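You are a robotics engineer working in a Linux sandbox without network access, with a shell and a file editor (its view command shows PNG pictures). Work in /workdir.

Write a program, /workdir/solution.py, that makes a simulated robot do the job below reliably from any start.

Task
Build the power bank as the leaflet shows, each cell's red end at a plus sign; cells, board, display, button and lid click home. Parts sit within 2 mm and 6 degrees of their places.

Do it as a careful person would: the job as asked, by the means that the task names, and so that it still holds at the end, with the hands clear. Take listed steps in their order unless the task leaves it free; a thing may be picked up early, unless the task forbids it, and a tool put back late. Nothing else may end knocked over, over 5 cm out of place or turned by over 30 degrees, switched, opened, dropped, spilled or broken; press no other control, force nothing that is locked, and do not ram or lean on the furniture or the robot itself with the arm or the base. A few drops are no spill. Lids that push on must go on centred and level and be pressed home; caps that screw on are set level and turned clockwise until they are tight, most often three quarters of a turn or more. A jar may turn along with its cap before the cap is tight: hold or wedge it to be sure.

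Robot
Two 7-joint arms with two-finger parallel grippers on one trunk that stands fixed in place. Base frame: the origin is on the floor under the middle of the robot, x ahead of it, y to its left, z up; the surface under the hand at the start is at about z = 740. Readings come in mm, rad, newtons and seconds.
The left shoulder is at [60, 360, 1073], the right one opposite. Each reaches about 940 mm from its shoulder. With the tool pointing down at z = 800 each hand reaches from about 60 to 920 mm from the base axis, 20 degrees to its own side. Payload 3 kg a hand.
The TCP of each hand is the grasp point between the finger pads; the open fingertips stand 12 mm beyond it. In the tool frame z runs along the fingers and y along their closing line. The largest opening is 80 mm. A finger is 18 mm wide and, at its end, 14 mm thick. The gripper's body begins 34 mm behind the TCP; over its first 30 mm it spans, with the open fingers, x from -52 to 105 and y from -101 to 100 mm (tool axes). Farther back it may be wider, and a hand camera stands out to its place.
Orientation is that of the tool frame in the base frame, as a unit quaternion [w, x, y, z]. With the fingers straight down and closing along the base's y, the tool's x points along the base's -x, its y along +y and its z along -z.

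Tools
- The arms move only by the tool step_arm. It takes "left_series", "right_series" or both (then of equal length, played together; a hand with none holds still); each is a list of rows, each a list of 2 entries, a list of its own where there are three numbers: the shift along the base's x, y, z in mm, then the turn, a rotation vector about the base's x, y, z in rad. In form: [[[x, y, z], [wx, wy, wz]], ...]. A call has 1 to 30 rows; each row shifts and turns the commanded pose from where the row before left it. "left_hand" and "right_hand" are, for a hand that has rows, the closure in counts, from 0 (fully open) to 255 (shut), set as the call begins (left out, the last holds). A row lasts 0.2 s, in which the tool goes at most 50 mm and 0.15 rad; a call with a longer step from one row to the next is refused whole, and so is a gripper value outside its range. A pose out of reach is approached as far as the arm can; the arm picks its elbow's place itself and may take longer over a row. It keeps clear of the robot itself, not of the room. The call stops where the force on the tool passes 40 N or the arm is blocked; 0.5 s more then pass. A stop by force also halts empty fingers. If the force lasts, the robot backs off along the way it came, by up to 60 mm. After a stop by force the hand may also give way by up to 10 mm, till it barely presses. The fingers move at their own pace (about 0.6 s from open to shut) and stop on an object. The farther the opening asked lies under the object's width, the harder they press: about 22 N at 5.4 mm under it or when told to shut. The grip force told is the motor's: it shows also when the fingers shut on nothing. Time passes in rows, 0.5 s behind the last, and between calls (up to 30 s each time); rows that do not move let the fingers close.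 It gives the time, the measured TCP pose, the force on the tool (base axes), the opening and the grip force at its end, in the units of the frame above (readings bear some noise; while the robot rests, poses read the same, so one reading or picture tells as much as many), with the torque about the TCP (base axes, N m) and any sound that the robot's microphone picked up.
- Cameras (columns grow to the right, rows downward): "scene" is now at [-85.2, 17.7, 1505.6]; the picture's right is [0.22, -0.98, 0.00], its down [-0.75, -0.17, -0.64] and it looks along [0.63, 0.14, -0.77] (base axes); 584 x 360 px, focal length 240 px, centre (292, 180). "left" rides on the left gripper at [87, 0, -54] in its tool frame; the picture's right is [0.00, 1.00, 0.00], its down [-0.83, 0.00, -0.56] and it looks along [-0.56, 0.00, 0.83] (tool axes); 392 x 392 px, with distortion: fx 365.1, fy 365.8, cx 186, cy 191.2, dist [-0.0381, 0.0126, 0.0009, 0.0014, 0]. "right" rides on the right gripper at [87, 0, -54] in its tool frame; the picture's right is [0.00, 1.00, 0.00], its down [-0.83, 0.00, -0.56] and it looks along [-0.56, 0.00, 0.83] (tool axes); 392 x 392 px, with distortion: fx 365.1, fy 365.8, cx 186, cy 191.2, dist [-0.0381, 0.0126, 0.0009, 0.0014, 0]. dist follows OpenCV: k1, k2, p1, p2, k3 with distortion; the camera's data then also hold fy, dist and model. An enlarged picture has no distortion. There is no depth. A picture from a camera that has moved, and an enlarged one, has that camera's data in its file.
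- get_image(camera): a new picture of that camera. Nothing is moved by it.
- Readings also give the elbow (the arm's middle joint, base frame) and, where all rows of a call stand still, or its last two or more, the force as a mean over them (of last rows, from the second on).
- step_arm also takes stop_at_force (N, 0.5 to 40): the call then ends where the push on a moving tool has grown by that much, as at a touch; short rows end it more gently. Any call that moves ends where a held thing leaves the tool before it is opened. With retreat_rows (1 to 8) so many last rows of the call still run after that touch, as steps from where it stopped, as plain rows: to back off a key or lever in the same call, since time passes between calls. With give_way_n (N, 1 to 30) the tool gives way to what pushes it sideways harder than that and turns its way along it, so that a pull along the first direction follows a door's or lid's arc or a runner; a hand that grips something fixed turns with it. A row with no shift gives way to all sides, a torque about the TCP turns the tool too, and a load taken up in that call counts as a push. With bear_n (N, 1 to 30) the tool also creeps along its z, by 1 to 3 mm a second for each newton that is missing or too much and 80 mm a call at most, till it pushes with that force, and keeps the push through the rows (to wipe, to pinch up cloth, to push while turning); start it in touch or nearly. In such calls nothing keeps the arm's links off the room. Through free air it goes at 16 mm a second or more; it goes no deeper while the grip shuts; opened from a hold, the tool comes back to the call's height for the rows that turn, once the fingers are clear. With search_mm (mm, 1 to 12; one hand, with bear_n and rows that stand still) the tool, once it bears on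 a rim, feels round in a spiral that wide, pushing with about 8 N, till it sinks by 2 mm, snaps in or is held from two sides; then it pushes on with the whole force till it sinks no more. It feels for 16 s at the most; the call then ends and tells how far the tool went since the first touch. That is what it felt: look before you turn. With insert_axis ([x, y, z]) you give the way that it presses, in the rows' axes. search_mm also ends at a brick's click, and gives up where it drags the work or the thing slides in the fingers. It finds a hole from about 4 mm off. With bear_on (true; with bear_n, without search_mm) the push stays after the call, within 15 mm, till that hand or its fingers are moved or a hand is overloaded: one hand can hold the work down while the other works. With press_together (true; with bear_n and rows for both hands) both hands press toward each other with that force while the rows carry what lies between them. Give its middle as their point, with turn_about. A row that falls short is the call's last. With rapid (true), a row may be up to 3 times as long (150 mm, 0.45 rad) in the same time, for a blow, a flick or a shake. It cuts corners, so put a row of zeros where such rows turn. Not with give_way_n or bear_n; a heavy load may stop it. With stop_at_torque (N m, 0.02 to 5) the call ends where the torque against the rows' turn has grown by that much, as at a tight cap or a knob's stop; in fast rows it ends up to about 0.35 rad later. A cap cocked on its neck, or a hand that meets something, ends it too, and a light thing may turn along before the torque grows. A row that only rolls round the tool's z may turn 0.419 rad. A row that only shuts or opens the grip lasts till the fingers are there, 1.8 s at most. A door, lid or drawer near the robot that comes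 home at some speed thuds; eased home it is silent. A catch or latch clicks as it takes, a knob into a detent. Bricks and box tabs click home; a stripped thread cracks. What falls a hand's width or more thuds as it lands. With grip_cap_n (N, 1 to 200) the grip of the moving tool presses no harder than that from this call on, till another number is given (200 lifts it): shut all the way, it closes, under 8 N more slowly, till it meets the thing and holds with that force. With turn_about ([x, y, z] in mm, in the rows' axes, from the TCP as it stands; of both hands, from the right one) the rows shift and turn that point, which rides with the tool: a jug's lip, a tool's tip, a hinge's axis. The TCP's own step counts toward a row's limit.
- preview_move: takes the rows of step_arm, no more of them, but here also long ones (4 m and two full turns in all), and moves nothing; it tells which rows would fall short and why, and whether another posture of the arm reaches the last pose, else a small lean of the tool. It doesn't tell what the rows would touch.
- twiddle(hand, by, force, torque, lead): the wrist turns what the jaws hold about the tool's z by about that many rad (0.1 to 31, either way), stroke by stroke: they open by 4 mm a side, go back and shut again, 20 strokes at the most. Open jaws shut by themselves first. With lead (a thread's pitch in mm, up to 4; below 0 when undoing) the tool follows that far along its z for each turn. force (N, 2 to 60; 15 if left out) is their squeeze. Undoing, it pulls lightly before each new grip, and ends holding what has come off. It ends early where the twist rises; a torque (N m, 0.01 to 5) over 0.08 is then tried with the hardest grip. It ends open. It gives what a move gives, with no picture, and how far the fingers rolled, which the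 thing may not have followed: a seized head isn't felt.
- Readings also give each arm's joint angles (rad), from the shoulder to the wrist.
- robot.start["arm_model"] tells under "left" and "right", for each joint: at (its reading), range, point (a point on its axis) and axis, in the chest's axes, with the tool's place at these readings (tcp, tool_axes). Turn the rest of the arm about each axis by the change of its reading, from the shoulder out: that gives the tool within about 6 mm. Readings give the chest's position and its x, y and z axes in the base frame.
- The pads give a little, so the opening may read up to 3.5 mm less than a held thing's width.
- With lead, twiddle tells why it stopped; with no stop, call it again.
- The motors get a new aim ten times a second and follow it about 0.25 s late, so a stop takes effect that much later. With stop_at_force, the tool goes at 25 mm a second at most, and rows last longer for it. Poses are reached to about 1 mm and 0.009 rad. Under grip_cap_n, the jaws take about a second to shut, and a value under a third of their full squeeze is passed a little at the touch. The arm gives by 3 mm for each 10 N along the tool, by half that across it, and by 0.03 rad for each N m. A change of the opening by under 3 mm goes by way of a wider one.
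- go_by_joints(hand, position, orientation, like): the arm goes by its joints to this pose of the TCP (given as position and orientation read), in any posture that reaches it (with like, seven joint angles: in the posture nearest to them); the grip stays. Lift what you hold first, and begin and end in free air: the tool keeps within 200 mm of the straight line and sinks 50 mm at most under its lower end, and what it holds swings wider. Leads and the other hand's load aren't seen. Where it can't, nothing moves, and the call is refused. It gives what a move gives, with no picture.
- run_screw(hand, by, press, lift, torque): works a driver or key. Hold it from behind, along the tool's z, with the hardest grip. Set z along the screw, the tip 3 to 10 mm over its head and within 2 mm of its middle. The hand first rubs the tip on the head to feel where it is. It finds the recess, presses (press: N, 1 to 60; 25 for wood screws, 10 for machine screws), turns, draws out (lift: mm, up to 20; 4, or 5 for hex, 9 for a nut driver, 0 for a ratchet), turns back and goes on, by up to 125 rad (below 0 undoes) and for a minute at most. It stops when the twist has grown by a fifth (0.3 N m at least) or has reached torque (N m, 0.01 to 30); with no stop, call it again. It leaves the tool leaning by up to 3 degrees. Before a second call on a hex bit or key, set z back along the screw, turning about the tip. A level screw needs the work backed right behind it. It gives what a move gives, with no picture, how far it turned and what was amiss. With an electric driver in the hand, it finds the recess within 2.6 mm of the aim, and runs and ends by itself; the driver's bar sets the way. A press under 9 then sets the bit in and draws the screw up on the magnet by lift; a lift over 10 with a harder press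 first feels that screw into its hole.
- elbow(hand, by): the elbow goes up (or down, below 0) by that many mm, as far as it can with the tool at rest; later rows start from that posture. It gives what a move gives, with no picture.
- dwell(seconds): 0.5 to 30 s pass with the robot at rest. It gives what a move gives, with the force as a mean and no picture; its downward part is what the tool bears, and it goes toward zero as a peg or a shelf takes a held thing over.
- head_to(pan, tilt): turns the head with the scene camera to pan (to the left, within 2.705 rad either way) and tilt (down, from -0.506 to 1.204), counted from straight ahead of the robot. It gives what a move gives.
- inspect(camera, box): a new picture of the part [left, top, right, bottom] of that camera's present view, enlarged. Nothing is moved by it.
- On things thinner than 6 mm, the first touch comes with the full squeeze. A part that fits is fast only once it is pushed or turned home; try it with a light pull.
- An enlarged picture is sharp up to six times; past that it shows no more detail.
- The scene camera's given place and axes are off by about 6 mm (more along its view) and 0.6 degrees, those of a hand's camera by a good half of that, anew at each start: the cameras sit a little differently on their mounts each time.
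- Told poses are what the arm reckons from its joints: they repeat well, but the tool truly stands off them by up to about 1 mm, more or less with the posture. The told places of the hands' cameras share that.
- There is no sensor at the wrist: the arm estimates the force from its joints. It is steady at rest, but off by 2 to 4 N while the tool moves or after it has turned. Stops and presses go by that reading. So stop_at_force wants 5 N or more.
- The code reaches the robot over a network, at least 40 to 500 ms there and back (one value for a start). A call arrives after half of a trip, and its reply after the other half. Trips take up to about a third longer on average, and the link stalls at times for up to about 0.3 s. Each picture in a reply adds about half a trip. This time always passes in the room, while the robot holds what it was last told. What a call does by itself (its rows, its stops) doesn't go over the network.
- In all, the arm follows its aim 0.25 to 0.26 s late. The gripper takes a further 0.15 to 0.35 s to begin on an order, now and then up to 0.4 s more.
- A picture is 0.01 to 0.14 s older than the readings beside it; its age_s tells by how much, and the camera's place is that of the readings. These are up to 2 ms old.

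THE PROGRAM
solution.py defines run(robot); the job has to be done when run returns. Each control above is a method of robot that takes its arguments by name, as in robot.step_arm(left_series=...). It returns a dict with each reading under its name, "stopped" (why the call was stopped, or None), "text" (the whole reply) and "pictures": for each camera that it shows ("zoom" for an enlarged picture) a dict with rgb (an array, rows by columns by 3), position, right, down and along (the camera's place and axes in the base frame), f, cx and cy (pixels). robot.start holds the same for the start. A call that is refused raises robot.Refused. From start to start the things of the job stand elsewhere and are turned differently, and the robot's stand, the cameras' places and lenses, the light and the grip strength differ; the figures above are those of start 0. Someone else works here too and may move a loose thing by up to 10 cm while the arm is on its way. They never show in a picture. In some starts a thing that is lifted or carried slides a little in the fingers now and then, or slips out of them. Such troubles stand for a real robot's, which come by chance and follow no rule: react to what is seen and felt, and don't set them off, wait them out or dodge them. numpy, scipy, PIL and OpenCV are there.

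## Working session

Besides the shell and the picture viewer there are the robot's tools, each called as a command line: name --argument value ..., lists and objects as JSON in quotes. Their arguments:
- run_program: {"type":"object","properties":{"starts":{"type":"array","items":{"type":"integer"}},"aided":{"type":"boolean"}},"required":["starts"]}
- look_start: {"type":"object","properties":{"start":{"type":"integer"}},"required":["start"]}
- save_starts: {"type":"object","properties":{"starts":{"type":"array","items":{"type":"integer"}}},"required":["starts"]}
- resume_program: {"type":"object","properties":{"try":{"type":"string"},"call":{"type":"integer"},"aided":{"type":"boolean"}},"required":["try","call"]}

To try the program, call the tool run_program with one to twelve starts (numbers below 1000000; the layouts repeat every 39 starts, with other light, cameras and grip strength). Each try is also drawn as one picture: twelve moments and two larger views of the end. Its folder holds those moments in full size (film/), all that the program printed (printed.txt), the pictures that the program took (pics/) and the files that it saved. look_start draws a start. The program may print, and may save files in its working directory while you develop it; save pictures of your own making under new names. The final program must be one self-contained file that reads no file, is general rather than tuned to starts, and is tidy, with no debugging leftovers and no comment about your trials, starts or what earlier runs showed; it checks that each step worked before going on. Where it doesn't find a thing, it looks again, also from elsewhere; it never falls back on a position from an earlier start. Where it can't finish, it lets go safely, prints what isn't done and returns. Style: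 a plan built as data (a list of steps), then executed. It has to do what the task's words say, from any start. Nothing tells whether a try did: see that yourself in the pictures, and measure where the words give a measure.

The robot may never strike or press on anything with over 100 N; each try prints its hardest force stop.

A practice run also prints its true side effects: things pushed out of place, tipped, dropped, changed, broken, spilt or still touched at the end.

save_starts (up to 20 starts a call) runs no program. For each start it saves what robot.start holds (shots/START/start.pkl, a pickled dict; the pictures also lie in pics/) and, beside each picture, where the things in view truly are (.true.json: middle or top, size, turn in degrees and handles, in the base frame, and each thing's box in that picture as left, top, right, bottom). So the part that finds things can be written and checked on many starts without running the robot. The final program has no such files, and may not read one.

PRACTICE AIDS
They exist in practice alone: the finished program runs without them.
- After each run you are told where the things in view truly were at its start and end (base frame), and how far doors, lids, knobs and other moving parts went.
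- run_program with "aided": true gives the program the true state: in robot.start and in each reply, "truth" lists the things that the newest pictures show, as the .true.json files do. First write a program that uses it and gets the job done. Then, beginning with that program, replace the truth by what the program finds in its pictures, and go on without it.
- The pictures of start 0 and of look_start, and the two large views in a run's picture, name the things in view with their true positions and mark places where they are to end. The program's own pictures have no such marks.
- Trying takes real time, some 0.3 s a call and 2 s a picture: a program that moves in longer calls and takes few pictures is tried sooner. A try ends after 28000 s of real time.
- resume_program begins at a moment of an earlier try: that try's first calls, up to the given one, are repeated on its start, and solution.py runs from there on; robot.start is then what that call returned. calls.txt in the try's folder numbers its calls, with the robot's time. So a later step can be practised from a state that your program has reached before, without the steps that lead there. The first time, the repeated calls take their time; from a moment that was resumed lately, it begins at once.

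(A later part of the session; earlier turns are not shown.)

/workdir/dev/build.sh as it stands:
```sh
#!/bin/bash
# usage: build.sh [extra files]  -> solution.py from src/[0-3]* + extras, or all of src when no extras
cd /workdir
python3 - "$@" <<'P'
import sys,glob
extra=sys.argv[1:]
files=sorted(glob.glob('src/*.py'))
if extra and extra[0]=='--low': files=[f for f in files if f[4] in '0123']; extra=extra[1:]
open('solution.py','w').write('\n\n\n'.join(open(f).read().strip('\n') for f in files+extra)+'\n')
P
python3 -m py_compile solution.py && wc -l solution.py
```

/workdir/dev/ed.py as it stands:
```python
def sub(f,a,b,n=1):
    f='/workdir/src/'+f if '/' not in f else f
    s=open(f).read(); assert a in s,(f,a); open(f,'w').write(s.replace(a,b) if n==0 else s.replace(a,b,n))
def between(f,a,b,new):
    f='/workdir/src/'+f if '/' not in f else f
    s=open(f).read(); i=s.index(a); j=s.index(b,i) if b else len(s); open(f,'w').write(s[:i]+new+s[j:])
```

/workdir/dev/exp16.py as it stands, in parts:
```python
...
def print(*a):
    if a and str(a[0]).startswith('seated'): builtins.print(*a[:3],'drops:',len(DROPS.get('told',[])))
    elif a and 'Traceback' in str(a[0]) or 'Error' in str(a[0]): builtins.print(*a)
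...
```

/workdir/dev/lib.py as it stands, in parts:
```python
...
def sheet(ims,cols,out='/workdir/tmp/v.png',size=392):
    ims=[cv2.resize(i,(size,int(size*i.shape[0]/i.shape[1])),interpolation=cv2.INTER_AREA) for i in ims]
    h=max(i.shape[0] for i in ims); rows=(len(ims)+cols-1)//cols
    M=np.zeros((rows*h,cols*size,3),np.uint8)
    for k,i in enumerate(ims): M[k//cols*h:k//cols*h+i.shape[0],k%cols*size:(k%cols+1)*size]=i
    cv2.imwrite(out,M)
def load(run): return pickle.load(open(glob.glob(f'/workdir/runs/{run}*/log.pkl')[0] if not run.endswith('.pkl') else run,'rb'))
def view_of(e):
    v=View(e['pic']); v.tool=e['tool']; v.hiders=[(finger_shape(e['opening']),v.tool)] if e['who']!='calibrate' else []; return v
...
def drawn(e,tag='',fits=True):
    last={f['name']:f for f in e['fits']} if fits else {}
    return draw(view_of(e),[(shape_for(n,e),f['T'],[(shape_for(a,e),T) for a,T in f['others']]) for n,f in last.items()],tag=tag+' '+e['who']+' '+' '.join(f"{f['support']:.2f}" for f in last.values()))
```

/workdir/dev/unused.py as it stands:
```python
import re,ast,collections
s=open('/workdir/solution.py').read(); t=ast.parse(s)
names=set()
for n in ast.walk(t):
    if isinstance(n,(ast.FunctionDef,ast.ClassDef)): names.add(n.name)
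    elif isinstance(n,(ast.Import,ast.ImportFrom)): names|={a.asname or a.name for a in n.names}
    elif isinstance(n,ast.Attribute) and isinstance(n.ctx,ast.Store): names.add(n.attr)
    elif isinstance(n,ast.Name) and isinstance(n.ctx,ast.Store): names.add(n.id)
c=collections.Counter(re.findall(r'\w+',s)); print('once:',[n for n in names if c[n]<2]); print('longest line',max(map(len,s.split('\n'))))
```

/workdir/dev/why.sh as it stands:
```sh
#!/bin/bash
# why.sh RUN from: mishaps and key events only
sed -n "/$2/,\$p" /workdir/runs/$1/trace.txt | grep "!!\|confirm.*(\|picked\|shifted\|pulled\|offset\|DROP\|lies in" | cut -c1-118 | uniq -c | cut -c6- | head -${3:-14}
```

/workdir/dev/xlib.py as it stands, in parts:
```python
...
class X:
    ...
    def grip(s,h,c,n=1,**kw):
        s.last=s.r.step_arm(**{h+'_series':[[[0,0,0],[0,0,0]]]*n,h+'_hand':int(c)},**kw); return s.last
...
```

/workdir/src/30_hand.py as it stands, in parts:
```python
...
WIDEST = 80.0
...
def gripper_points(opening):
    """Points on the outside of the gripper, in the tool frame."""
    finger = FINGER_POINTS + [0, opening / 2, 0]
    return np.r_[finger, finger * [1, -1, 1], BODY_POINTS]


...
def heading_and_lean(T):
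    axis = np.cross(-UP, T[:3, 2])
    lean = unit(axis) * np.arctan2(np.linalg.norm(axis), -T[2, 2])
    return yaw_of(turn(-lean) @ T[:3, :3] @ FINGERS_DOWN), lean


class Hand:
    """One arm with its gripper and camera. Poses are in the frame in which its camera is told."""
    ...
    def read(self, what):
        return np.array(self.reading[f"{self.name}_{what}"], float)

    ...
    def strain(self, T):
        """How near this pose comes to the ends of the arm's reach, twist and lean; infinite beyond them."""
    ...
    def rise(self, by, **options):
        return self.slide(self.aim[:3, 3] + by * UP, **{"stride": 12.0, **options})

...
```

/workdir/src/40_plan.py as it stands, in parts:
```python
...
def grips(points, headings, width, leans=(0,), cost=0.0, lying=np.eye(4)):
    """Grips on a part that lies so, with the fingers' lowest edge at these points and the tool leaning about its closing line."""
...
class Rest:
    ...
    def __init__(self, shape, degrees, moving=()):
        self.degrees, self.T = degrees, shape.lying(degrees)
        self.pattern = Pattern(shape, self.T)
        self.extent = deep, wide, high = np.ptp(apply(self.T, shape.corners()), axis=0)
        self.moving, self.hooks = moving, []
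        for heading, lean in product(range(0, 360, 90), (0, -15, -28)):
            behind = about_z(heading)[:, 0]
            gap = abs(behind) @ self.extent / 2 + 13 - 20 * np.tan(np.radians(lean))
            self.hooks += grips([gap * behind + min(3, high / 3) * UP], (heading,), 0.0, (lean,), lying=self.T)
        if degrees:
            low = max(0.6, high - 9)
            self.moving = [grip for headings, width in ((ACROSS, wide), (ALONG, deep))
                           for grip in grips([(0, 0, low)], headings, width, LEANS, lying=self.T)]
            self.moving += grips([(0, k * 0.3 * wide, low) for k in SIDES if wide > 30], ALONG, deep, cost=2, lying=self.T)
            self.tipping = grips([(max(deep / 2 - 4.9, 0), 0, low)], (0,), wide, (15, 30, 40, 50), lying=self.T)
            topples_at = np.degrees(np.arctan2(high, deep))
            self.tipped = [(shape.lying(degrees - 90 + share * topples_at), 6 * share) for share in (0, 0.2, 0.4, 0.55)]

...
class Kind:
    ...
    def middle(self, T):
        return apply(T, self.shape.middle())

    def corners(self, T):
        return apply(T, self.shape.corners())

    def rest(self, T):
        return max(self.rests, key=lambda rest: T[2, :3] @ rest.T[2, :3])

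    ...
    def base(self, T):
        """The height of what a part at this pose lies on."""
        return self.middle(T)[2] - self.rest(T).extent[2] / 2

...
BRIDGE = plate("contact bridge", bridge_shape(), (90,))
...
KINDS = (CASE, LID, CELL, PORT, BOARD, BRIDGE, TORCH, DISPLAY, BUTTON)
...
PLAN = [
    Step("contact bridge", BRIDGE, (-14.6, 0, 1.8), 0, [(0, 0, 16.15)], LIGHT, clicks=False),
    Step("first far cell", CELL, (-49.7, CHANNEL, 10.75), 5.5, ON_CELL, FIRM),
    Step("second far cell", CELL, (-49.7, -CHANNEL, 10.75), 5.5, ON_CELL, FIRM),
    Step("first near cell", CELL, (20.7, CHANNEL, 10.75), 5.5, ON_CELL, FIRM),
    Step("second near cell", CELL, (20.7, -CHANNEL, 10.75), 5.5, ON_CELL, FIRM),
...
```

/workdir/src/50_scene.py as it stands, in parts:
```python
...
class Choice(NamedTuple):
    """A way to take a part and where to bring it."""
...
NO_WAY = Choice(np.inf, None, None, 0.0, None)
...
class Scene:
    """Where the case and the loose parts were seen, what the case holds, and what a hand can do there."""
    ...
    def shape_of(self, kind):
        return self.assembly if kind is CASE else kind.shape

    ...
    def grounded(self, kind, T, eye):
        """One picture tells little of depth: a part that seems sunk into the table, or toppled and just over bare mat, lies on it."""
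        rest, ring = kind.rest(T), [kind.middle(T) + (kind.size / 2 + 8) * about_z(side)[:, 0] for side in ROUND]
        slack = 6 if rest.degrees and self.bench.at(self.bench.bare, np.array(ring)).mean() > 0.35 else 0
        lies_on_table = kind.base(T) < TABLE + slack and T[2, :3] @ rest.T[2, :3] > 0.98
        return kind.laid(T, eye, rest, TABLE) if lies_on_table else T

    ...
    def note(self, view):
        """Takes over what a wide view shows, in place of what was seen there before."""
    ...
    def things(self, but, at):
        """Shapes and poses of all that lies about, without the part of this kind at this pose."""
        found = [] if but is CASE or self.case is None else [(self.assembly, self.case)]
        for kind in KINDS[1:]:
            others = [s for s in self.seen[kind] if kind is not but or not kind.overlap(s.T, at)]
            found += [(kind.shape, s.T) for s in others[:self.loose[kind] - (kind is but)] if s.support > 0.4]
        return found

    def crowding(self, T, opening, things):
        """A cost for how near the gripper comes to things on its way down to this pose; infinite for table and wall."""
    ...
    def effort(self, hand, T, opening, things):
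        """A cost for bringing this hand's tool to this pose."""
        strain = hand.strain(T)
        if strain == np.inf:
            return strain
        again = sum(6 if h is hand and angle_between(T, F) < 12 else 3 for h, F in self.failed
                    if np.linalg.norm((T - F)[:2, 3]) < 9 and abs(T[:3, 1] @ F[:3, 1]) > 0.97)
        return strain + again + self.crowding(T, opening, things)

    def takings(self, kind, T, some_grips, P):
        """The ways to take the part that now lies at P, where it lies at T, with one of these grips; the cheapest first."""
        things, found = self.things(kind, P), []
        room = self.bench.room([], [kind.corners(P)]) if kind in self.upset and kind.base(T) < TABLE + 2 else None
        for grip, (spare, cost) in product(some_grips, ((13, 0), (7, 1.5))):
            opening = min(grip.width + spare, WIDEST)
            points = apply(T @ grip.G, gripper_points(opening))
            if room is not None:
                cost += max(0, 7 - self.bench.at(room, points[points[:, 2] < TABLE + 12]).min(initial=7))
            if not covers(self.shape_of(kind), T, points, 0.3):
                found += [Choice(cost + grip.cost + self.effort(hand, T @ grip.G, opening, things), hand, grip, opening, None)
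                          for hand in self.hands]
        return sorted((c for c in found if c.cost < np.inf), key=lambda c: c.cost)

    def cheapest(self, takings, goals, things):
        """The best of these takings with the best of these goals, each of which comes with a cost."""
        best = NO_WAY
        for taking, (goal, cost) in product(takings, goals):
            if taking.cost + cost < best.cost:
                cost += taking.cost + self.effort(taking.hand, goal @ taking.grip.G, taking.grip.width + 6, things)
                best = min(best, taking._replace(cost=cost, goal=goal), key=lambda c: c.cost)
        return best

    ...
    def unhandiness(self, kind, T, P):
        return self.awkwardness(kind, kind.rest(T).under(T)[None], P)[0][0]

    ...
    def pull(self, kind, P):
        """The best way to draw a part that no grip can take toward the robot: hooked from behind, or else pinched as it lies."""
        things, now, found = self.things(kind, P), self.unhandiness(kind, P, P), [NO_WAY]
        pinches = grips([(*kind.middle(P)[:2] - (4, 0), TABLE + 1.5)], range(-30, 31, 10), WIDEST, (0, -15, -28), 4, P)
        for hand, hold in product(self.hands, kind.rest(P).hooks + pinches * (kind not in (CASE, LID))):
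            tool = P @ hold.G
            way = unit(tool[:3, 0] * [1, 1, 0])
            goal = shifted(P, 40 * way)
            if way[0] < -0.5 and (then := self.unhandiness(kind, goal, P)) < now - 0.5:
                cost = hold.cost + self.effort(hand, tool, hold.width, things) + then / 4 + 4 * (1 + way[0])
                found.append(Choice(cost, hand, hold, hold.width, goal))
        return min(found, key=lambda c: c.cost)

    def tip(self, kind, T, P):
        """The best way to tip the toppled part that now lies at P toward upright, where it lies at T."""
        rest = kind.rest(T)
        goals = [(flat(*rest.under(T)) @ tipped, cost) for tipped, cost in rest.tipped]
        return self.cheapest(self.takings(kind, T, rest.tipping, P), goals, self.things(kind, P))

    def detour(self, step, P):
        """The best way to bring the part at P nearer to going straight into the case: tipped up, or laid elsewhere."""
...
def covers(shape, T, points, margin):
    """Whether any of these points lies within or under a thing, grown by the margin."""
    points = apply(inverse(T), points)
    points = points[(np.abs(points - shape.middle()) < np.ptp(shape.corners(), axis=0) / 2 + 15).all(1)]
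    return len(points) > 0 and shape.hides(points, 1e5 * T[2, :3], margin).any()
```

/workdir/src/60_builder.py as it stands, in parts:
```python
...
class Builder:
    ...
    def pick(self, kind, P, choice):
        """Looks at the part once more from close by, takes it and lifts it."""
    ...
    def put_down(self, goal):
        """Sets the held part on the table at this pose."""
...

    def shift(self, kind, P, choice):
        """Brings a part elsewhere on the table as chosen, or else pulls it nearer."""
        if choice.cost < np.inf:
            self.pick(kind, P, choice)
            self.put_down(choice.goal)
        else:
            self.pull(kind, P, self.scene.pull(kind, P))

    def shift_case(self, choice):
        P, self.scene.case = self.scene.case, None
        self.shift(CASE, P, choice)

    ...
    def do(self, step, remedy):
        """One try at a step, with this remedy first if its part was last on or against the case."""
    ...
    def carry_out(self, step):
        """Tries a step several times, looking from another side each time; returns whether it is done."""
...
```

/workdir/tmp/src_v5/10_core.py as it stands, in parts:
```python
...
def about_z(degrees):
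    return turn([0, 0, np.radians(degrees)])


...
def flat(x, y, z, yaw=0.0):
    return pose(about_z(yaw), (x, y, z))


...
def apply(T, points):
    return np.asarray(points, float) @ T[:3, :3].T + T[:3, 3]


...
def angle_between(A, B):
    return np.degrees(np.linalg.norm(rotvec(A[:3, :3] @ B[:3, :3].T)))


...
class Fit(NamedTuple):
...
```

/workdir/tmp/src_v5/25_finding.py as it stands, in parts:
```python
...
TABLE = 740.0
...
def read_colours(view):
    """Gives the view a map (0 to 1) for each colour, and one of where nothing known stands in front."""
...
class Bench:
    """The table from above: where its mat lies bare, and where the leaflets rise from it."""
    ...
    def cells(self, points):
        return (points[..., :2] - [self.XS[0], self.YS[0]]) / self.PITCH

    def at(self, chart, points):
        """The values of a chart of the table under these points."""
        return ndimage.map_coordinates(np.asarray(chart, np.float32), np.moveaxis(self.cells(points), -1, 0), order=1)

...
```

run_program --starts '[233,229,231,26,18,4]'

```text
start 233: the program crashed; ended at 1171 s after 474 calls; force stops 0; side effects: none; picture: runs/068_start233/film.png
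truly, at the start (base frame, mm): power bank case middle [716.0, 86.0, 747.0], turned -64.0 degrees; contact bridge middle [712.0, -158.0, 752.0], turned -67.0 degrees; port plate middle [729.0, -197.0, 753.0], turned -67.0 degrees; torch plate middle [745.0, -235.0, 753.0], turned -67.0 degrees; round cell middle [434.0, 265.0, 751.0], turned 139.0 degrees; round cell middle [522.0, 339.0, 749.0], turned 175.0 degrees; round cell middle [494.0, 135.0, 749.0], turned -46.0 degrees; round cell middle [716.0, 231.0, 749.0], turned 132.0 degrees; charging board middle [398.0, 30.0, 747.0], turned 128.0 degrees; charge display middle [672.0, -254.0, 754.0], turned -67.0 degrees; button cap middle [598.0, -253.0, 756.0], turned -67.0 degrees; power bank lid middle [542.0, -3.0, 747.0], turned 32.0 degrees; cell board middle [560.0, 250.0, 746.0], turned -90.0 degrees; torch lamp middle [538.0, -402.0, 754.0], turned -90.0 degrees; main board middle [475.0, -440.0, 752.0], turned -90.0 degrees; round loudspeaker middle [588.0, -402.0, 754.0], turned -90.0 degrees
truly, at the end (base frame, mm): power bank case middle [419.0, -133.0, 747.0], turned -90.0 degrees; port plate middle [418.0, -221.0, 751.0], turned -90.0 degrees; round cell middle [434.0, 265.0, 751.0], turned 139.0 degrees; round cell middle [522.0, 339.0, 749.0], turned 175.0 degrees; round cell middle [494.0, 135.0, 749.0], turned -46.0 degrees; round cell middle [716.0, 231.0, 749.0], turned 132.0 degrees; charging board middle [398.0, 30.0, 747.0], turned 128.0 degrees; charge display middle [672.0, -254.0, 754.0], turned -67.0 degrees; button cap middle [599.0, -253.0, 756.0], turned -67.0 degrees; power bank lid middle [546.0, -1.0, 747.0], turned 32.0 degrees
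seated 3 t=1171 drops: 3
experiment

start 229: the program crashed; ended at 436 s after 208 calls; force stops 0; side effects: none; picture: runs/068_start229/film.png
truly, at the start (base frame, mm): power bank case middle [655.0, 28.0, 747.0], turned -67.0 degrees; contact bridge middle [669.0, -179.0, 752.0], turned -94.0 degrees; port plate middle [666.0, -221.0, 753.0], turned -94.0 degrees; torch plate middle [663.0, -263.0, 753.0], turned -94.0 degrees; round cell middle [406.0, 298.0, 749.0], turned -36.0 degrees; round cell middle [531.0, 185.0, 752.0], turned 124.0 degrees; round cell middle [710.0, 320.0, 749.0], turned -31.0 degrees; round cell middle [646.0, 190.0, 752.0], turned 119.0 degrees; charging board middle [413.0, 113.0, 747.0], turned 140.0 degrees; charge display middle [589.0, -246.0, 754.0], turned -94.0 degrees; button cap middle [524.0, -211.0, 756.0], turned -94.0 degrees; power bank lid middle [459.0, 46.0, 747.0], turned 2.0 degrees; fittings board middle [596.0, -216.0, 745.0], turned -94.0 degrees; cell board middle [560.0, 250.0, 746.0], turned -90.0 degrees; round loudspeaker middle [588.0, -402.0, 754.0], turned -90.0 degrees; torch lamp middle [538.0, -402.0, 754.0], turned -90.0 degrees
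truly, at the end (base frame, mm): power bank case middle [544.0, -35.0, 747.0], turned -164.0 degrees; contact bridge middle [664.0, -130.0, 742.0], turned -48.0 degrees; port plate middle [670.0, -218.0, 753.0], turned -95.0 degrees; torch plate middle [666.0, -253.0, 753.0], turned -95.0 degrees; round cell middle [406.0, 298.0, 749.0], turned -36.0 degrees; round cell middle [531.0, 185.0, 752.0], turned 124.0 degrees; round cell middle [710.0, 320.0, 749.0], turned -31.0 degrees; round cell middle [646.0, 190.0, 752.0], turned 119.0 degrees; charging board middle [413.0, 113.0, 747.0], turned 140.0 degrees; charge display middle [594.0, -237.0, 754.0], turned -93.0 degrees; power bank lid middle [459.0, 46.0, 747.0], turned 2.0 degrees
seated 0 t=435 drops: 1
experiment

start 231: the program crashed; ended at 632 s after 309 calls; force stops 0; side effects: none; picture: runs/068_start231/film.png
truly, at the start (base frame, mm): power bank case middle [695.0, -15.0, 747.0], turned -82.0 degrees; contact bridge middle [763.0, -177.0, 752.0], turned -86.0 degrees; port plate middle [766.0, -219.0, 753.0], turned -86.0 degrees; torch plate middle [769.0, -260.0, 753.0], turned -86.0 degrees; round cell middle [459.0, 312.0, 749.0], turned 129.0 degrees; round cell middle [599.0, 281.0, 753.0], turned -88.0 degrees; round cell middle [635.0, 208.0, 751.0], turned 98.0 degrees; round cell middle [711.0, 157.0, 749.0], turned 13.0 degrees; charging board middle [468.0, -99.0, 747.0], turned -115.0 degrees; charge display middle [693.0, -254.0, 754.0], turned -86.0 degrees; button cap middle [624.0, -229.0, 756.0], turned -86.0 degrees; power bank lid middle [584.0, 61.0, 747.0], turned 84.0 degrees; main board middle [575.0, -440.0, 752.0], turned -90.0 degrees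; torch lamp middle [638.0, -402.0, 754.0], turned -90.0 degrees; earpiece middle [638.0, -440.0, 753.0], turned -90.0 degrees; cell board middle [624.0, 282.0, 746.0], turned -88.0 degrees
truly, at the end (base frame, mm): power bank case middle [673.0, -18.0, 747.0], turned -105.0 degrees; port plate middle [649.0, -103.0, 751.0], turned 75.0 degrees; round cell middle [459.0, 312.0, 749.0], turned 129.0 degrees; round cell middle [599.0, 281.0, 753.0], turned -88.0 degrees; round cell middle [635.0, 208.0, 751.0], turned 98.0 degrees; round cell middle [711.0, 157.0, 749.0], turned 13.0 degrees; charging board middle [468.0, -99.0, 747.0], turned -115.0 degrees; charge display middle [693.0, -255.0, 754.0], turned -86.0 degrees; button cap middle [624.0, -230.0, 756.0], turned -86.0 degrees; power bank lid middle [584.0, 61.0, 747.0], turned 84.0 degrees
seated 3 t=632 drops: 3
experiment

start 26: the program crashed; ended at 730 s after 330 calls; force stops 1, the hardest at 40 N; side effects: none; picture: runs/068_start26/film.png
truly, at the start (base frame, mm): power bank case middle [559.0, 49.0, 747.0], turned 15.0 degrees; contact bridge middle [592.0, -165.0, 752.0], turned -106.0 degrees; port plate middle [581.0, -205.0, 753.0], turned -106.0 degrees; torch plate middle [569.0, -245.0, 753.0], turned -106.0 degrees; round cell middle [471.0, 201.0, 753.0], turned 22.0 degrees; round cell middle [613.0, 362.0, 749.0], turned -172.0 degrees; round cell middle [632.0, 329.0, 749.0], turned -27.0 degrees; round cell middle [713.0, 109.0, 749.0], turned -95.0 degrees; charging board middle [594.0, -52.0, 747.0], turned -54.0 degrees; power bank lid middle [739.0, -155.0, 747.0], turned -86.0 degrees; cell board middle [560.0, 250.0, 746.0], turned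 -90.0 degrees; fittings board middle [513.0, -186.0, 745.0], turned -106.0 degrees; round loudspeaker middle [588.0, -402.0, 754.0], turned -90.0 degrees; slim battery middle [648.0, -440.0, 754.0], turned -90.0 degrees; small parts board middle [560.0, -440.0, 745.0], turned -90.0 degrees; power bank leaflet middle [911.0, -38.0, 873.0], turned -88.0 degrees
truly, at the end (base frame, mm): power bank case middle [558.0, 49.0, 747.0], turned 15.0 degrees; port plate middle [643.0, 72.0, 751.0], turned -164.0 degrees; torch plate middle [474.0, 25.0, 751.0], turned 15.0 degrees; round cell middle [471.0, 201.0, 753.0], turned 22.0 degrees; round cell middle [613.0, 362.0, 749.0], turned -172.0 degrees; round cell middle [632.0, 329.0, 749.0], turned -27.0 degrees; round cell middle [713.0, 109.0, 749.0], turned -95.0 degrees; charging board middle [594.0, -52.0, 747.0], turned -54.0 degrees; power bank lid middle [739.0, -155.0, 747.0], turned -86.0 degrees
seated 3 t=730 drops: 3
experiment

start 18: the program crashed; ended at 618 s after 284 calls; force stops 0; side effects: none; picture: runs/068_start18/film.png
truly, at the start (base frame, mm): power bank case middle [559.0, 104.0, 747.0], turned -81.0 degrees; contact bridge middle [583.0, -106.0, 752.0], turned -75.0 degrees; port plate middle [594.0, -146.0, 753.0], turned -75.0 degrees; torch plate middle [604.0, -187.0, 753.0], turned -75.0 degrees; round cell middle [419.0, 247.0, 749.0], turned 102.0 degrees; round cell middle [549.0, 273.0, 753.0], turned -88.0 degrees; round cell middle [551.0, 440.0, 749.0], turned -2.0 degrees; round cell middle [751.0, 317.0, 749.0], turned 78.0 degrees; charging board middle [473.0, -8.0, 747.0], turned -53.0 degrees; charge display middle [529.0, -194.0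, 754.0], turned -75.0 degrees; button cap middle [456.0, -182.0, 756.0], turned -75.0 degrees; power bank lid middle [403.0, 37.0, 747.0], turned -112.0 degrees; cell board middle [574.0, 274.0, 746.0], turned -88.0 degrees; fittings board middle [526.0, -164.0, 745.0], turned -75.0 degrees; torch lamp middle [538.0, -352.0, 754.0], turned -90.0 degrees; round loudspeaker middle [588.0, -352.0, 754.0], turned -90.0 degrees
truly, at the end (base frame, mm): power bank case middle [559.0, 104.0, 747.0], turned -81.0 degrees; port plate middle [573.0, 17.0, 751.0], turned -81.0 degrees; round cell middle [419.0, 247.0, 749.0], turned 102.0 degrees; round cell middle [549.0, 273.0, 753.0], turned -88.0 degrees; round cell middle [551.0, 440.0, 749.0], turned -2.0 degrees; round cell middle [751.0, 317.0, 749.0], turned 78.0 degrees; charging board middle [473.0, -8.0, 747.0], turned -53.0 degrees; power bank lid middle [403.0, 37.0, 747.0], turned -112.0 degrees
seated 3 t=618 drops: 3
experiment

start 4: the program crashed; ended at 693 s after 308 calls; force stops 0; side effects: none; picture: runs/068_start4/film.png
truly, at the start (base frame, mm): power bank case middle [753.0, -54.0, 747.0], turned -73.0 degrees; contact bridge middle [622.0, -159.0, 752.0], turned -92.0 degrees; port plate middle [621.0, -201.0, 753.0], turned -92.0 degrees; torch plate middle [620.0, -243.0, 753.0], turned -92.0 degrees; round cell middle [576.0, 154.0, 753.0], turned 10.0 degrees; round cell middle [638.0, 295.0, 749.0], turned -25.0 degrees; round cell middle [635.0, 200.0, 753.0], turned -90.0 degrees; round cell middle [635.0, 47.0, 749.0], turned 176.0 degrees; charging board middle [645.0, -342.0, 747.0], turned -166.0 degrees; charge display middle [545.0, -228.0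, 754.0], turned -92.0 degrees; button cap middle [479.0, -196.0, 756.0], turned -92.0 degrees; power bank lid middle [473.0, -11.0, 747.0], turned -129.0 degrees; torch lamp middle [588.0, -452.0, 754.0], turned -90.0 degrees; fittings board middle [551.0, -199.0, 745.0], turned -92.0 degrees; round loudspeaker middle [638.0, -452.0, 754.0], turned -90.0 degrees; main board middle [525.0, -490.0, 752.0], turned -90.0 degrees
truly, at the end (base frame, mm): power bank case middle [652.0, -33.0, 747.0], turned -150.0 degrees; port plate middle [576.0, -77.0, 751.0], turned -150.0 degrees; round cell middle [576.0, 154.0, 753.0], turned 10.0 degrees; round cell middle [638.0, 295.0, 749.0], turned -25.0 degrees; round cell middle [635.0, 200.0, 753.0], turned -90.0 degrees; round cell middle [636.0, 47.0, 749.0], turned 176.0 degrees; charging board middle [645.0, -342.0, 747.0], turned -166.0 degrees; power bank lid middle [470.0, -41.0, 747.0], turned -129.0 degrees
seated 3 t=693 drops: 3
experiment
```

```bash
cd /workdir; dev/build.sh >/dev/null; grep "calib" runs/068_start233/trace.txt | grep -v fit | cut -c1-100; dev/why.sh 068_start229 DROP 40; echo; for s in 233 231 26 18 4; do echo $s; grep "!!" runs/068_start$s/trace.txt | cut -c1-90 | sort | uniq -c; done
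```

```text
  calib right [1.93 1.28 8.87 -0.00 -0.11 0.17]
  calib left [-0.51 0.69 -1.83 0.00 0.02 -0.03]
 1 DROP contact bridge [663.2 -170.1 778.0] pic 22
 1   !! set_in DROP
 1   confirm contact bridge (0.82 rest 90 [662.7 -144.4 741.8] [0.00 0.00 93.12])
 1   !! pick the fingers met something on their way to the contact bridge
 1   confirm case (0.94 rest 0 [629.2 -19.99 747.6] [0.29 -0.38 -89.97])
 1   shifted by brush [654.2 -145.6 756.0]
 1   confirm contact bridge (0.75 rest 90 [663.2 -144.1 741.8] [0.00 0.00 93.16])
 1   !! pick the fingers did not close on the contact bridge as they should
 1   confirm contact bridge (0.88 rest 90 [662.8 -136.0 741.8] [0.00 0.00 88.48])
 1   !! pick the fingers did not close on the contact bridge as they should
 1   confirm contact bridge (0.80 rest 90 [663.7 -136.1 741.8] [0.00 0.00 88.96])
 1   !! pick the fingers did not close on the contact bridge as they should
 1   confirm contact bridge (0.81 rest 90 [664.0 -135.6 741.8] [0.00 0.00 88.68])
 1   !! pick the fingers did not close on the contact bridge as they should
 1   confirm contact bridge (0.96 rest 90 [662.8 -136.1 741.8] [0.00 0.00 87.88])
 1   !! pick the fingers did not close on the contact bridge as they should
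 1   picked case right cost 0.74 w 48.00 twist 11.14
 1   shifted case 0.74 ([544.0 -34.00 740.0] rest 0 leans (0.48 0.00))
 1   confirm case (0.96 rest 0 [544.6 -34.49 747.4] [0.45 0.27 -164.6])
 1   shifted case off [656.3 -130.3 756.0]
 1   confirm contact bridge (0.82 rest 90 [663.9 -135.7 741.8] [0.00 0.00 -92.37])
 1   !! pick the fingers did not close on the contact bridge as they should

233
      1   !! align the case is not where it was
      1   !! finish the torch plate does not sit in its place
      1   !! pick the case is not where it was
      1   !! pick the fingers met something on their way to the port plate
      3   !! set_in DROP
      1   !! travel the right hand stopped on its way: stopped in row 17 (right hand): the held th
231
      3   !! set_in DROP
26
      1   !! pick the fingers did not close on the port plate as they should
      2   !! pick the fingers met something on their way to the port plate
      3   !! set_in DROP
18
      1   !! pick the fingers did not close on the torch plate as they should
      3   !! set_in DROP
4
      2   !! pick the fingers did not close on the contact bridge as they should
      1   !! pick the port plate is not where it was
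      3   !! set_in DROP
```

```bash
cd /workdir; cat > dev/t1.py <<'EOF'
exec(open('/workdir/dev/lib.py').read())
L=load('068_start229')
idx=[i for i,e in enumerate(L) if e['who']=='pick' and i>22 and e['fits'] and e['fits'][0]['name']=='contact bridge']
print(idx)
ims=[drawn(L[i],str(i)) for i in idx[:7]]+[drawn(L[idx[-1]-1],'c')]
sheet(ims,4,size=320)
EOF
python dev/t1.py; grep -n "fit#.*pick\|play t=\|!!" runs/068_start229/trace.txt | sed -n '/DROP/,$p' | grep -v "fit#.*case" | cut -c1-170 | awk '/fit#/{if(++k%2==0)next} {print}' | head -32; grep -n "def bridge_shape" -A16 src/20_shapes.py
```

```text
[26, 33, 36, 51, 54, 57, 64]
62:  !! set_in DROP
137:    fit#26 pick contact bridge s=0.75 e=54 [662.8 -151.6 741.8 81.97 59.99 -159.9] d [-0.37 0.89 -0.01 0.65]
139:      play t=146 [662.2 -143.8 761.3] aim [662.2 -143.8 761.3] F [0.00 -0.20 1.00] w 28.90 stopped in row 6 (right hand): the force on the tool changed (stopped in ro
140:  !! pick the fingers met something on their way to the contact bridge
143:      play t=158 [585.9 -106.3 763.7] aim [585.9 -106.7 764.3] F [0.30 0.00 1.00] w 0.00  ()
144:      play t=166 [678.9 -106.6 764.7] aim [677.9 -107.1 764.3] F [-1.60 0.00 3.30] w 0.00  ()
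229:    fit#33 pick contact bridge s=0.76 e=56 [663.1 -151.5 741.6 93.71 49.53 -142.9] d [-0.52 0.65 -0.21 0.37]
231:      play t=192 [674.4 -142.0 756.2] aim [674.7 -142.8 752.6] F [-2.30 -1.00 6.40] w 29.20  ()
232:  !! pick the fingers did not close on the contact bridge as they should
308:    fit#36 pick contact bridge s=0.66 e=42 [663.6 -144.1 741.6 87.68 55.21 -155.9] d [0.93 -0.06 -0.22 0.30]
310:      play t=223 [675.7 -137.5 756.5] aim [675.7 -136.6 752.6] F [-3.10 2.80 5.60] w 29.20  ()
311:  !! pick the fingers did not close on the contact bridge as they should
388:    fit#51 pick contact bridge s=0.69 e=42 [663.4 -144.2 741.9 77.57 63.34 -170.3] d [-0.12 -0.02 0.05 0.71]
390:      play t=301 [663.8 -137.8 756.5] aim [663.8 -137.8 756.5] F [0.20 0.30 1.70] w 28.90 stopped in row 8 (left hand): the force on the tool changed  (stopped in row
391:  !! pick the fingers did not close on the contact bridge as they should
467:    fit#54 pick contact bridge s=0.73 e=52 [663.1 -142.9 742.0 -63.34 72.54 6.97] d [-0.77 0.75 0.16 0.64]
469:      play t=334 [661.8 -135.0 757.6] aim [661.8 -135.0 757.6] F [-0.50 -0.20 0.10] w 29.60 stopped in row 8 (right hand): the force on the tool changed (stopped in r
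470:  !! pick the fingers did not close on the contact bridge as they should
546:    fit#57 pick contact bridge s=0.76 e=49 [663.0 -143.2 741.8 92.47 50.74 -149.2] d [0.42 0.93 -0.00 0.77]
548:      play t=364 [675.9 -135.8 756.1] aim [675.9 -135.8 756.1] F [0.00 0.40 0.80] w 28.90 stopped in row 7 (right hand): the force on the tool changed (stopped in row
549:  !! pick the fingers did not close on the contact bridge as they should
553:      play t=381 [628.1 25.93 754.1] aim [628.3 26.08 754.0] F [1.00 -0.30 -0.40] w 62.00  ()
555:      play t=392 [587.4 -21.67 761.6] aim [587.1 -21.86 762.0] F [-0.30 -0.60 -1.00] w 48.00  ()
556:      play t=395 [586.6 -21.57 754.5] aim [587.1 -21.86 754.0] F [0.60 -0.30 1.10] w 48.00  ()
643:    fit#64 pick contact bridge s=0.57 e=33 [664.4 -127.1 740.4 9.98 89.03 -78.83] d [0.34 0.53 -1.30 1.05]
645:      play t=423 [650.7 -134.7 755.9] aim [650.7 -134.8 752.6] F [-3.00 -1.30 7.20] w 28.90  ()
646:  !! pick the fingers did not close on the contact bridge as they should
55:def bridge_shape():
56-    s = Shape(3.5)
57-    s.block((-1.81, 1.81), (-20.26, 20.26), (0, 16.15), "tbu")
58-    for x, y in product((-1.86, 1.86), (-CHANNEL, CHANNEL)):
59-        s.ring(0, x, (y, 8.27), 4.6, 14)
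60-    paint_plate(s, "yellow", 1.81, 16.15, 13.2, 16.2)
61-    return s
62-
63-
64-def torch_shape():
65-    s = Shape(3.5)
66-    s.block((-2.3, 2.3), (-20.26, 20.26), (0, 18.05), "tbu")
67-    for k in SIDES:
68-        s.ring(0, k * 2.4, (0, 8.85), 6.6, 16)
69-        s.ring(0, k * 2.45, (0, 8.85), 3.6, 12)
70-    paint_plate(s, "orange", 2.3, 18.05, 15.6, 7.5)
71-    return s
```

View /workdir/tmp/v.png

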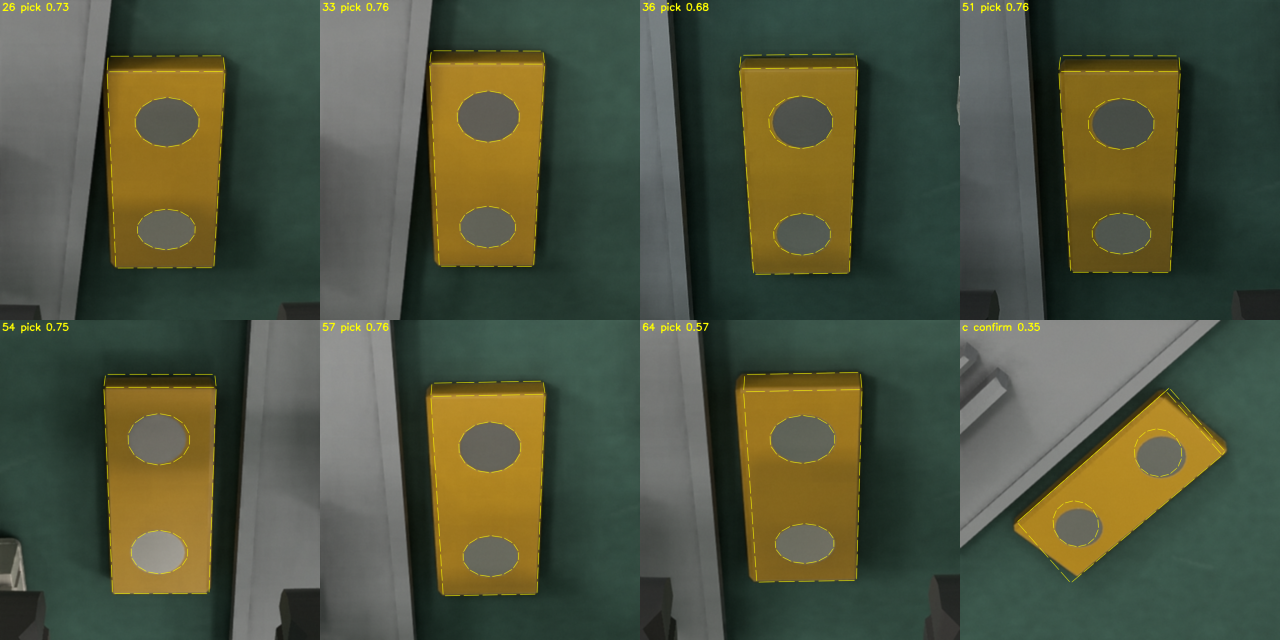

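```bash
cd /workdir; cat > dev/t2.py <<'EOF'
exec(open('/workdir/dev/lib.py').read())
L=load('068_start229'); bd,seen=pickle.load(open('runs/068_start229/bench.pkl','rb'))
class R:
    start=dict(pictures=dict(left={},right={}),left_orientation=[0,0,1,0],right_orientation=[0,0,1,0],left_position=[500,300,1000],right_position=[500,-300,1000])
hands=[Hand(R,n,set()) for n in ('right','left')]
sc=Scene(hands); sc.bench=Bench.__new__(Bench); sc.bench.__dict__.update(bd)
sc.seen={k:[Fit(*x) for x in seen[k.name]] for k in KINDS}
sc.case=flat(629.2,-20,740,-90); sc.upset.add(BRIDGE)
for e in L[:36]:
    if e['who']=='overlook': sc.note(read_colours(view_of(e)))
for i in (26,36):
    P=sc.grounded(BRIDGE,[f for f in L[i]['fits']][-1]['T'],view_of(L[i]).eye)
    T=sc.takings(BRIDGE,P,BRIDGE.rest(P).moving,P); shown=set()
    for c in T:
        key=(round(c.grip.width),c.hand.name)
        if key not in shown: shown.add(key); print(i,key,round(c.cost,1),c.opening,round(c.hand.strain(P@c.grip.G),1),sc.crowding(P@c.grip.G,c.opening,sc.things(BRIDGE,P)))
    t=sc.tip(BRIDGE,P,P); print('tip',t.cost); d=sc.detour(PLAN[0],P); print('detour',d.cost,d.grip.width)
print([(np.round(T[:3,3]),len(s.blocks)) for s,T in sc.things(BRIDGE,P)])
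room=sc.bench.room([],[BRIDGE.corners(P)]); c=np.int32(sc.bench.cells(BRIDGE.middle(P))); print(np.int32(room[c[0]-11:c[0]+12:2,c[1]-8:c[1]+9]))
EOF
python dev/t2.py
```

```text
26 (16, 'right') 8.0 29.15 0.0 1.0
26 (16, 'left') 8.5 29.15 0.5 1.0
tip inf
detour 18.3627564138079 16.15
36 (16, 'right') 9.0 29.15 0.0 0.0
36 (16, 'left') 9.8 29.15 0.8 0.0
tip inf
detour 18.448662358379522 16.15
[(array([629., -20., 740.]), 14), (array([ 674., -229.,  740.]), 1), (array([ 667., -266.,  740.]), 1), (array([ 593., -249.,  740.]), 1)]
[[ 0  0  0  0  0  4  8 12 16 20 24 28 32 36 40 44 48]
 [ 0  0  0  0  0  4  8 12 16 20 24 28 32 36 40 44 48]
 [ 0  0  0  0  0  4  8 12 16 20 24 28 32 36 40 44 48]
 [ 0  0  0  0  4  8 11 14 17 21 25 29 32 36 40 44 48]
 [ 0  0  0  0  4  8 12 16 20 24 28 32 35 39 43 46 50]
 [ 0  0  0  0  4  8 12 16 20 24 28 32 36 40 44 48 52]
 [ 0  0  0  0  4  8 12 16 20 24 28 32 36 40 44 48 52]
 [ 0  0  0  0  4  8 12 16 20 24 28 32 36 40 44 48 52]
 [ 0  0  0  0  4  8 12 16 20 24 28 32 36 40 44 48 52]
 [ 0  0  0  0  4  8 12 16 20 24 28 32 36 40 44 48 52]
 [ 0  0  0  0  4  8 12 16 20 24 28 32 36 40 44 48 48]
 [ 0  0  0  4  8 11 14 17 21 25 29 32 36 40 40 40 40]]
```

```bash
cd /workdir; python - <<'EOF'
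import sys; sys.path.insert(0,'dev')
from ed import sub, between
between('60_builder.py','''    def shift(self, kind, P, choice):''','''    def shift_case(''','''    def shift(self, kind, P, choice):
        """Brings a part elsewhere on the table as chosen, or pulls it nearer where no grip will do."""
        pull = self.scene.pull(kind, P) if choice.cost > (20 if kind in self.scene.upset else 100) else NO_WAY
        if choice.cost < pull.cost + 15:
            self.pick(kind, P, choice)
            self.put_down(choice.goal)
        else:
            self.pull(kind, P, pull)

''')
between('50_scene.py','''        again = sum(6 if''','''        return strain + again''','''        alike = [(h is hand and angle_between(T, F) < 12, np.linalg.norm((T - F)[:2, 3])) for h, F in self.failed if abs(T[:3, 1] @ F[:3, 1]) > 0.97]
        again = sum(2 * (away < 26) + (4 if same else 1) * (away < 9) for same, away in alike)
''')
EOF
cat >> dev/t2.py <<'EOF'
for i in (26,36):
    P=sc.grounded(BRIDGE,[f for f in L[i]['fits']][-1]['T'],view_of(L[i]).eye); p=sc.pull(BRIDGE,P); print('pull',p.cost,p.opening,p.hand and (p.hand.name,(P@p.grip.G)[:3,3],heading_and_lean(P@p.grip.G)))
EOF
python dev/t2.py | tail -2; grep -n "DROP" -B3 runs/068_start229/trace.txt | cut -c1-100 | head; awk '$2>105 && $2<140' runs/068_start229/calls.txt | tr '\n' ';'
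```

```text
pull 1.2725405225429705 0.0 ('right', array([ 695.48, -141.7 ,  753.21]), (np.float64(3.1430979740517273), array([ 0., -0.,  0.])))
pull 0.7167451091373406 0.0 ('right', array([ 696.77, -137.09,  753.21]), (np.float64(-1.2477205964396358), array([ 0., -0.,  0.])))
58-    fit#21 pick contact bridge s=0.74 e=61 [669.3 -177.2 744.0 -0.45 -2.01 85.68] d [-0.68 1.54 0
59-      play t=106 [669.2 -178.2 766.2] aim [669.1 -178.0 766.5] F [-0.80 0.50 0.00] w 53.80  ()
60-  picked contact bridge right cost 0.02 w 39.80 twist 23.88
61:DROP contact bridge [663.2 -170.1 778.0] pic 22
62:  !! set_in DROP
58 105.8 s step_arm;59 107.9 s step_arm;60 109.3 s step_arm;61 113.7 s step_arm;62 115.7 s step_arm;63 117.2 s step_arm;64 117.3 s inspect;65 119.6 s step_arm;66 122.0 s step_arm;67 123.2 s step_arm;68 125.5 s step_arm;69 127.7 s step_arm;70 132.8 s step_arm;71 132.9 s inspect;72 134.7 s step_arm;73 134.9 s inspect;74 135.2 s inspect;
```

```bash
cd /workdir; python - <<'EOF'
import sys; sys.path.insert(0,'dev')
from ed import sub, between
between('40_plan.py','''        for heading, lean in product(range(0, 360, 90), (0, -15, -28)):''','''        if degrees:''','''        for heading, lean, aside in product(range(0, 360, 90), (0, -15, -28), (0, -10, 10)):
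            gap = abs(about_z(heading)[:, 0]) @ self.extent / 2 + 13 - 20 * np.tan(np.radians(lean))
            point = about_z(heading) @ [gap, aside, min(3, high / 3)]
            self.hooks += grips([point], (heading,), 0.0, (lean,), abs(aside) / 5, self.T)
''')
between('50_scene.py','''    def takings(self''','''    def cheapest(''','''    def room_round(self, kind, T, P):
        """A chart of the bare mat round a stray part that now lies at P, where it lies on the table at T; else None."""
        return self.bench.room([], [kind.corners(P)]) if kind in self.upset and kind.base(T) < TABLE + 2 else None

    def cramping(self, room, points):
        """A cost for how near the lowest of these points come to the end of the bare mat."""
        return 0 if room is None else 7 - self.bench.at(room, points[points[:, 2] < TABLE + 12]).min(initial=7)

    def takings(self, kind, T, some_grips, P):
        """The ways to take the part that now lies at P, where it lies at T, with one of these grips; the cheapest first."""
        things, room, found = self.things(kind, P), self.room_round(kind, T, P), []
        for grip, (spare, cost) in product(some_grips, ((13, 0), (7, 1.5))):
            opening = min(grip.width + spare, WIDEST)
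            points = apply(T @ grip.G, gripper_points(opening))
            if not covers(self.shape_of(kind), T, points, 0.3):
                cost += grip.cost + self.cramping(room, points)
                found += [Choice(cost + self.effort(hand, T @ grip.G, opening, things), hand, grip, opening, None) for hand in self.hands]
        return sorted((c for c in found if c.cost < np.inf), key=lambda c: c.cost)

''')
sub('50_scene.py','''        things, now, found = self.things(kind, P), self.unhandiness(kind, P, P), [NO_WAY]
''','''        things, room, now, found = self.things(kind, P), self.room_round(kind, P, P), self.unhandiness(kind, P, P), [NO_WAY]
''')
sub('50_scene.py','''                cost = hold.cost + self.effort(hand, tool, hold.width, things) + then / 4 + 4 * (1 + way[0])
                found.append(Choice(cost, hand, hold, hold.width, goal))
''','''                cost = hold.cost + self.effort(hand, tool, hold.width, things) + self.cramping(room, apply(tool, gripper_points(hold.width)))
                found.append(Choice(cost + then / 4 + 4 * (1 + way[0]), hand, hold, hold.width, goal))
''')
EOF
time python dev/t2.py | grep -v "^ *\[" ; cat > dev/exp17.py <<'EOF'
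def build(b):
    sc=b.scene; b.hand=min(b.hands,key=lambda h:h.T[2,3]); b.ASIDES=b.ASIDES[:8]
    b.hand.rise(100); sc.upset.add(PLAN[0].kind)
    b.carry_out(PLAN[0])
Builder.build=build
EOF
dev/build.sh dev/debug.py dev/exp17.py
```

```text
26 (16, 'right') 8.0 29.15 0.0 1.0
26 (16, 'left') 8.5 29.15 0.5 1.0
tip inf
detour 18.3627564138079 16.15
36 (16, 'right') 9.0 29.15 0.0 0.0
36 (16, 'left') 9.8 29.15 0.8 0.0
tip inf
detour 18.448662358379522 16.15
pull 3.273800078914163 0.0 ('right', array([ 694.93, -131.71,  753.21]), (np.float64(3.1430979740517273), array([ 0., -0.,  0.])))
pull 0.7167451091373406 0.0 ('right', array([ 696.77, -137.09,  753.21]), (np.float64(-1.2477205964396358), array([ 0., -0.,  0.])))
2024 solution.py
real	0m11.600s
user	0m11.690s
sys	0m0.116s
```

resume_program --try "068_start229" --call 69

```text
start 229: the program ran to its end; ended at 571 s after 188 calls; force stops 0; side effects: none; picture: runs/069_start229/film.png
truly, at the start (base frame, mm): power bank case middle [655.0, 28.0, 747.0], turned -67.0 degrees; contact bridge middle [669.0, -179.0, 752.0], turned -94.0 degrees; port plate middle [666.0, -221.0, 753.0], turned -94.0 degrees; torch plate middle [663.0, -263.0, 753.0], turned -94.0 degrees; round cell middle [406.0, 298.0, 749.0], turned -36.0 degrees; round cell middle [531.0, 185.0, 752.0], turned 124.0 degrees; round cell middle [710.0, 320.0, 749.0], turned -31.0 degrees; round cell middle [646.0, 190.0, 752.0], turned 119.0 degrees; charging board middle [413.0, 113.0, 747.0], turned 140.0 degrees; charge display middle [589.0, -246.0, 754.0], turned -94.0 degrees; button cap middle [524.0, -211.0, 756.0], turned -94.0 degrees; power bank lid middle [459.0, 46.0, 747.0], turned 2.0 degrees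; fittings board middle [596.0, -216.0, 745.0], turned -94.0 degrees; cell board middle [560.0, 250.0, 746.0], turned -90.0 degrees; round loudspeaker middle [588.0, -402.0, 754.0], turned -90.0 degrees; torch lamp middle [538.0, -402.0, 754.0], turned -90.0 degrees
truly, at the end (base frame, mm): power bank case middle [628.0, -21.0, 747.0], turned -90.0 degrees; contact bridge middle [628.0, -6.0, 750.0], turned -90.0 degrees; round cell middle [406.0, 298.0, 749.0], turned -36.0 degrees; round cell middle [531.0, 185.0, 752.0], turned 124.0 degrees; round cell middle [710.0, 320.0, 749.0], turned -31.0 degrees; round cell middle [646.0, 190.0, 752.0], turned 119.0 degrees; charging board middle [413.0, 113.0, 747.0], turned 140.0 degrees; power bank lid middle [459.0, 46.0, 747.0], turned 2.0 degrees; power bank leaflet middle [840.0, 61.0, 873.0], turned -92.0 degrees; fittings board middle [604.0, -217.0, 745.0], turned -96.0 degrees; cell board middle [560.0, 250.0, 746.0], turned -90.0 degrees; slim battery middle [648.0, -440.0, 754.0], turned -90.0 degrees; small parts board middle [560.0, -440.0, 745.0], turned -90.0 degrees
contact bridge: the fingers met something on their way to the contact bridge
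contact bridge: the fingers did not close on the contact bridge as they should
contact bridge: the fingers did not close on the contact bridge as they should
contact bridge: the fingers did not close on the contact bridge as they should
contact bridge: the fingers did not close on the contact bridge as they should
contact bridge: the right hand stopped on its way: stopped in row 17 (right hand): the held thing left the tool; the commanded pose is now the measured one
seated 1 t=571 wall-elbow 236 back -1
```

```bash
cd /workdir; dev/build.sh; dev/why.sh 069_start229 "=====" 30; python dev/unused.py
```

```text
1919 solution.py
 1   confirm case (0.88 rest 0 [628.0 -20.30 747.7] [0.45 -0.60 -90.54])
 1   confirm contact bridge (0.75 rest 90 [662.7 -144.5 741.8] [0.00 0.00 92.99])
 1   !! pick the fingers met something on their way to the contact bridge
 1   confirm contact bridge (0.80 rest 90 [662.8 -144.3 741.8] [0.00 0.00 92.91])
 1   pulled contact bridge 3.31 [623.2 -154.4 741.8 0.00 90.00 92.91]
 1   shifted contact bridge 20.67 ([512.0 -111.0 741.8] rest 90 leans (0.00 0.00))
 1   confirm contact bridge (0.62 rest 90 [626.5 -141.9 741.8] [0.00 0.00 93.10])
 1   !! pick the fingers did not close on the contact bridge as they should
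 1   confirm case (0.92 rest 0 [628.6 -20.12 747.6] [0.34 -0.35 -90.46])
 1   shifted by brush [619.0 -138.3 756.0]
 1   confirm contact bridge (0.79 rest 90 [627.1 -142.0 741.8] [0.00 0.00 93.01])
 1   !! pick the fingers did not close on the contact bridge as they should
 1   confirm contact bridge (0.88 rest 90 [626.0 -142.3 741.8] [0.00 0.00 92.92])
 1   !! pick the fingers did not close on the contact bridge as they should
 1   confirm contact bridge (0.82 rest 90 [626.4 -142.3 741.8] [0.00 0.00 92.88])
 1   !! pick the fingers did not close on the contact bridge as they should
 1   confirm contact bridge (0.88 rest 90 [617.7 -139.8 741.8] [0.00 0.00 88.50])
 1   picked contact bridge right cost 21.35 w 39.80 twist 21.50
 1   !! travel the right hand stopped on its way: stopped in row 17 (right hand): the held thing left the tool; the comma
 1   confirm contact bridge (0.97 rest 90 [509.4 -107.9 741.8] [0.00 0.00 61.97])
 1   picked contact bridge right cost 5.85 w 39.80 twist -12.46
 1   shifted contact bridge 5.85 ([509.1 -108.5 740.2] rest 0 leans (50.00 34.95))
 1   confirm contact bridge (0.94 rest 0 [509.0 -110.7 748.3] [-0.14 -0.21 60.97])
 1   picked contact bridge right cost 0.02 w 39.80 twist -13.03
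 1     fit#60 offset_of contact bridge s=0.81 e=65 [628.5 -4.71 742.3 -0.00 0.58 -90.00] d [0.39 -0.32 0.32 0.95]
 1   offset (0.39 0.20 0.93 0.81) set()
once: ['run']
longest line 150
```

```bash
cd /workdir; dev/build.sh; grep -c "STATE\|DROPS" solution.py; rm -rf tmp/src_v6; cp -r src tmp/src_v6; cp solution.py tmp/solution_v6.py
```

```text
1919 solution.py
0
```

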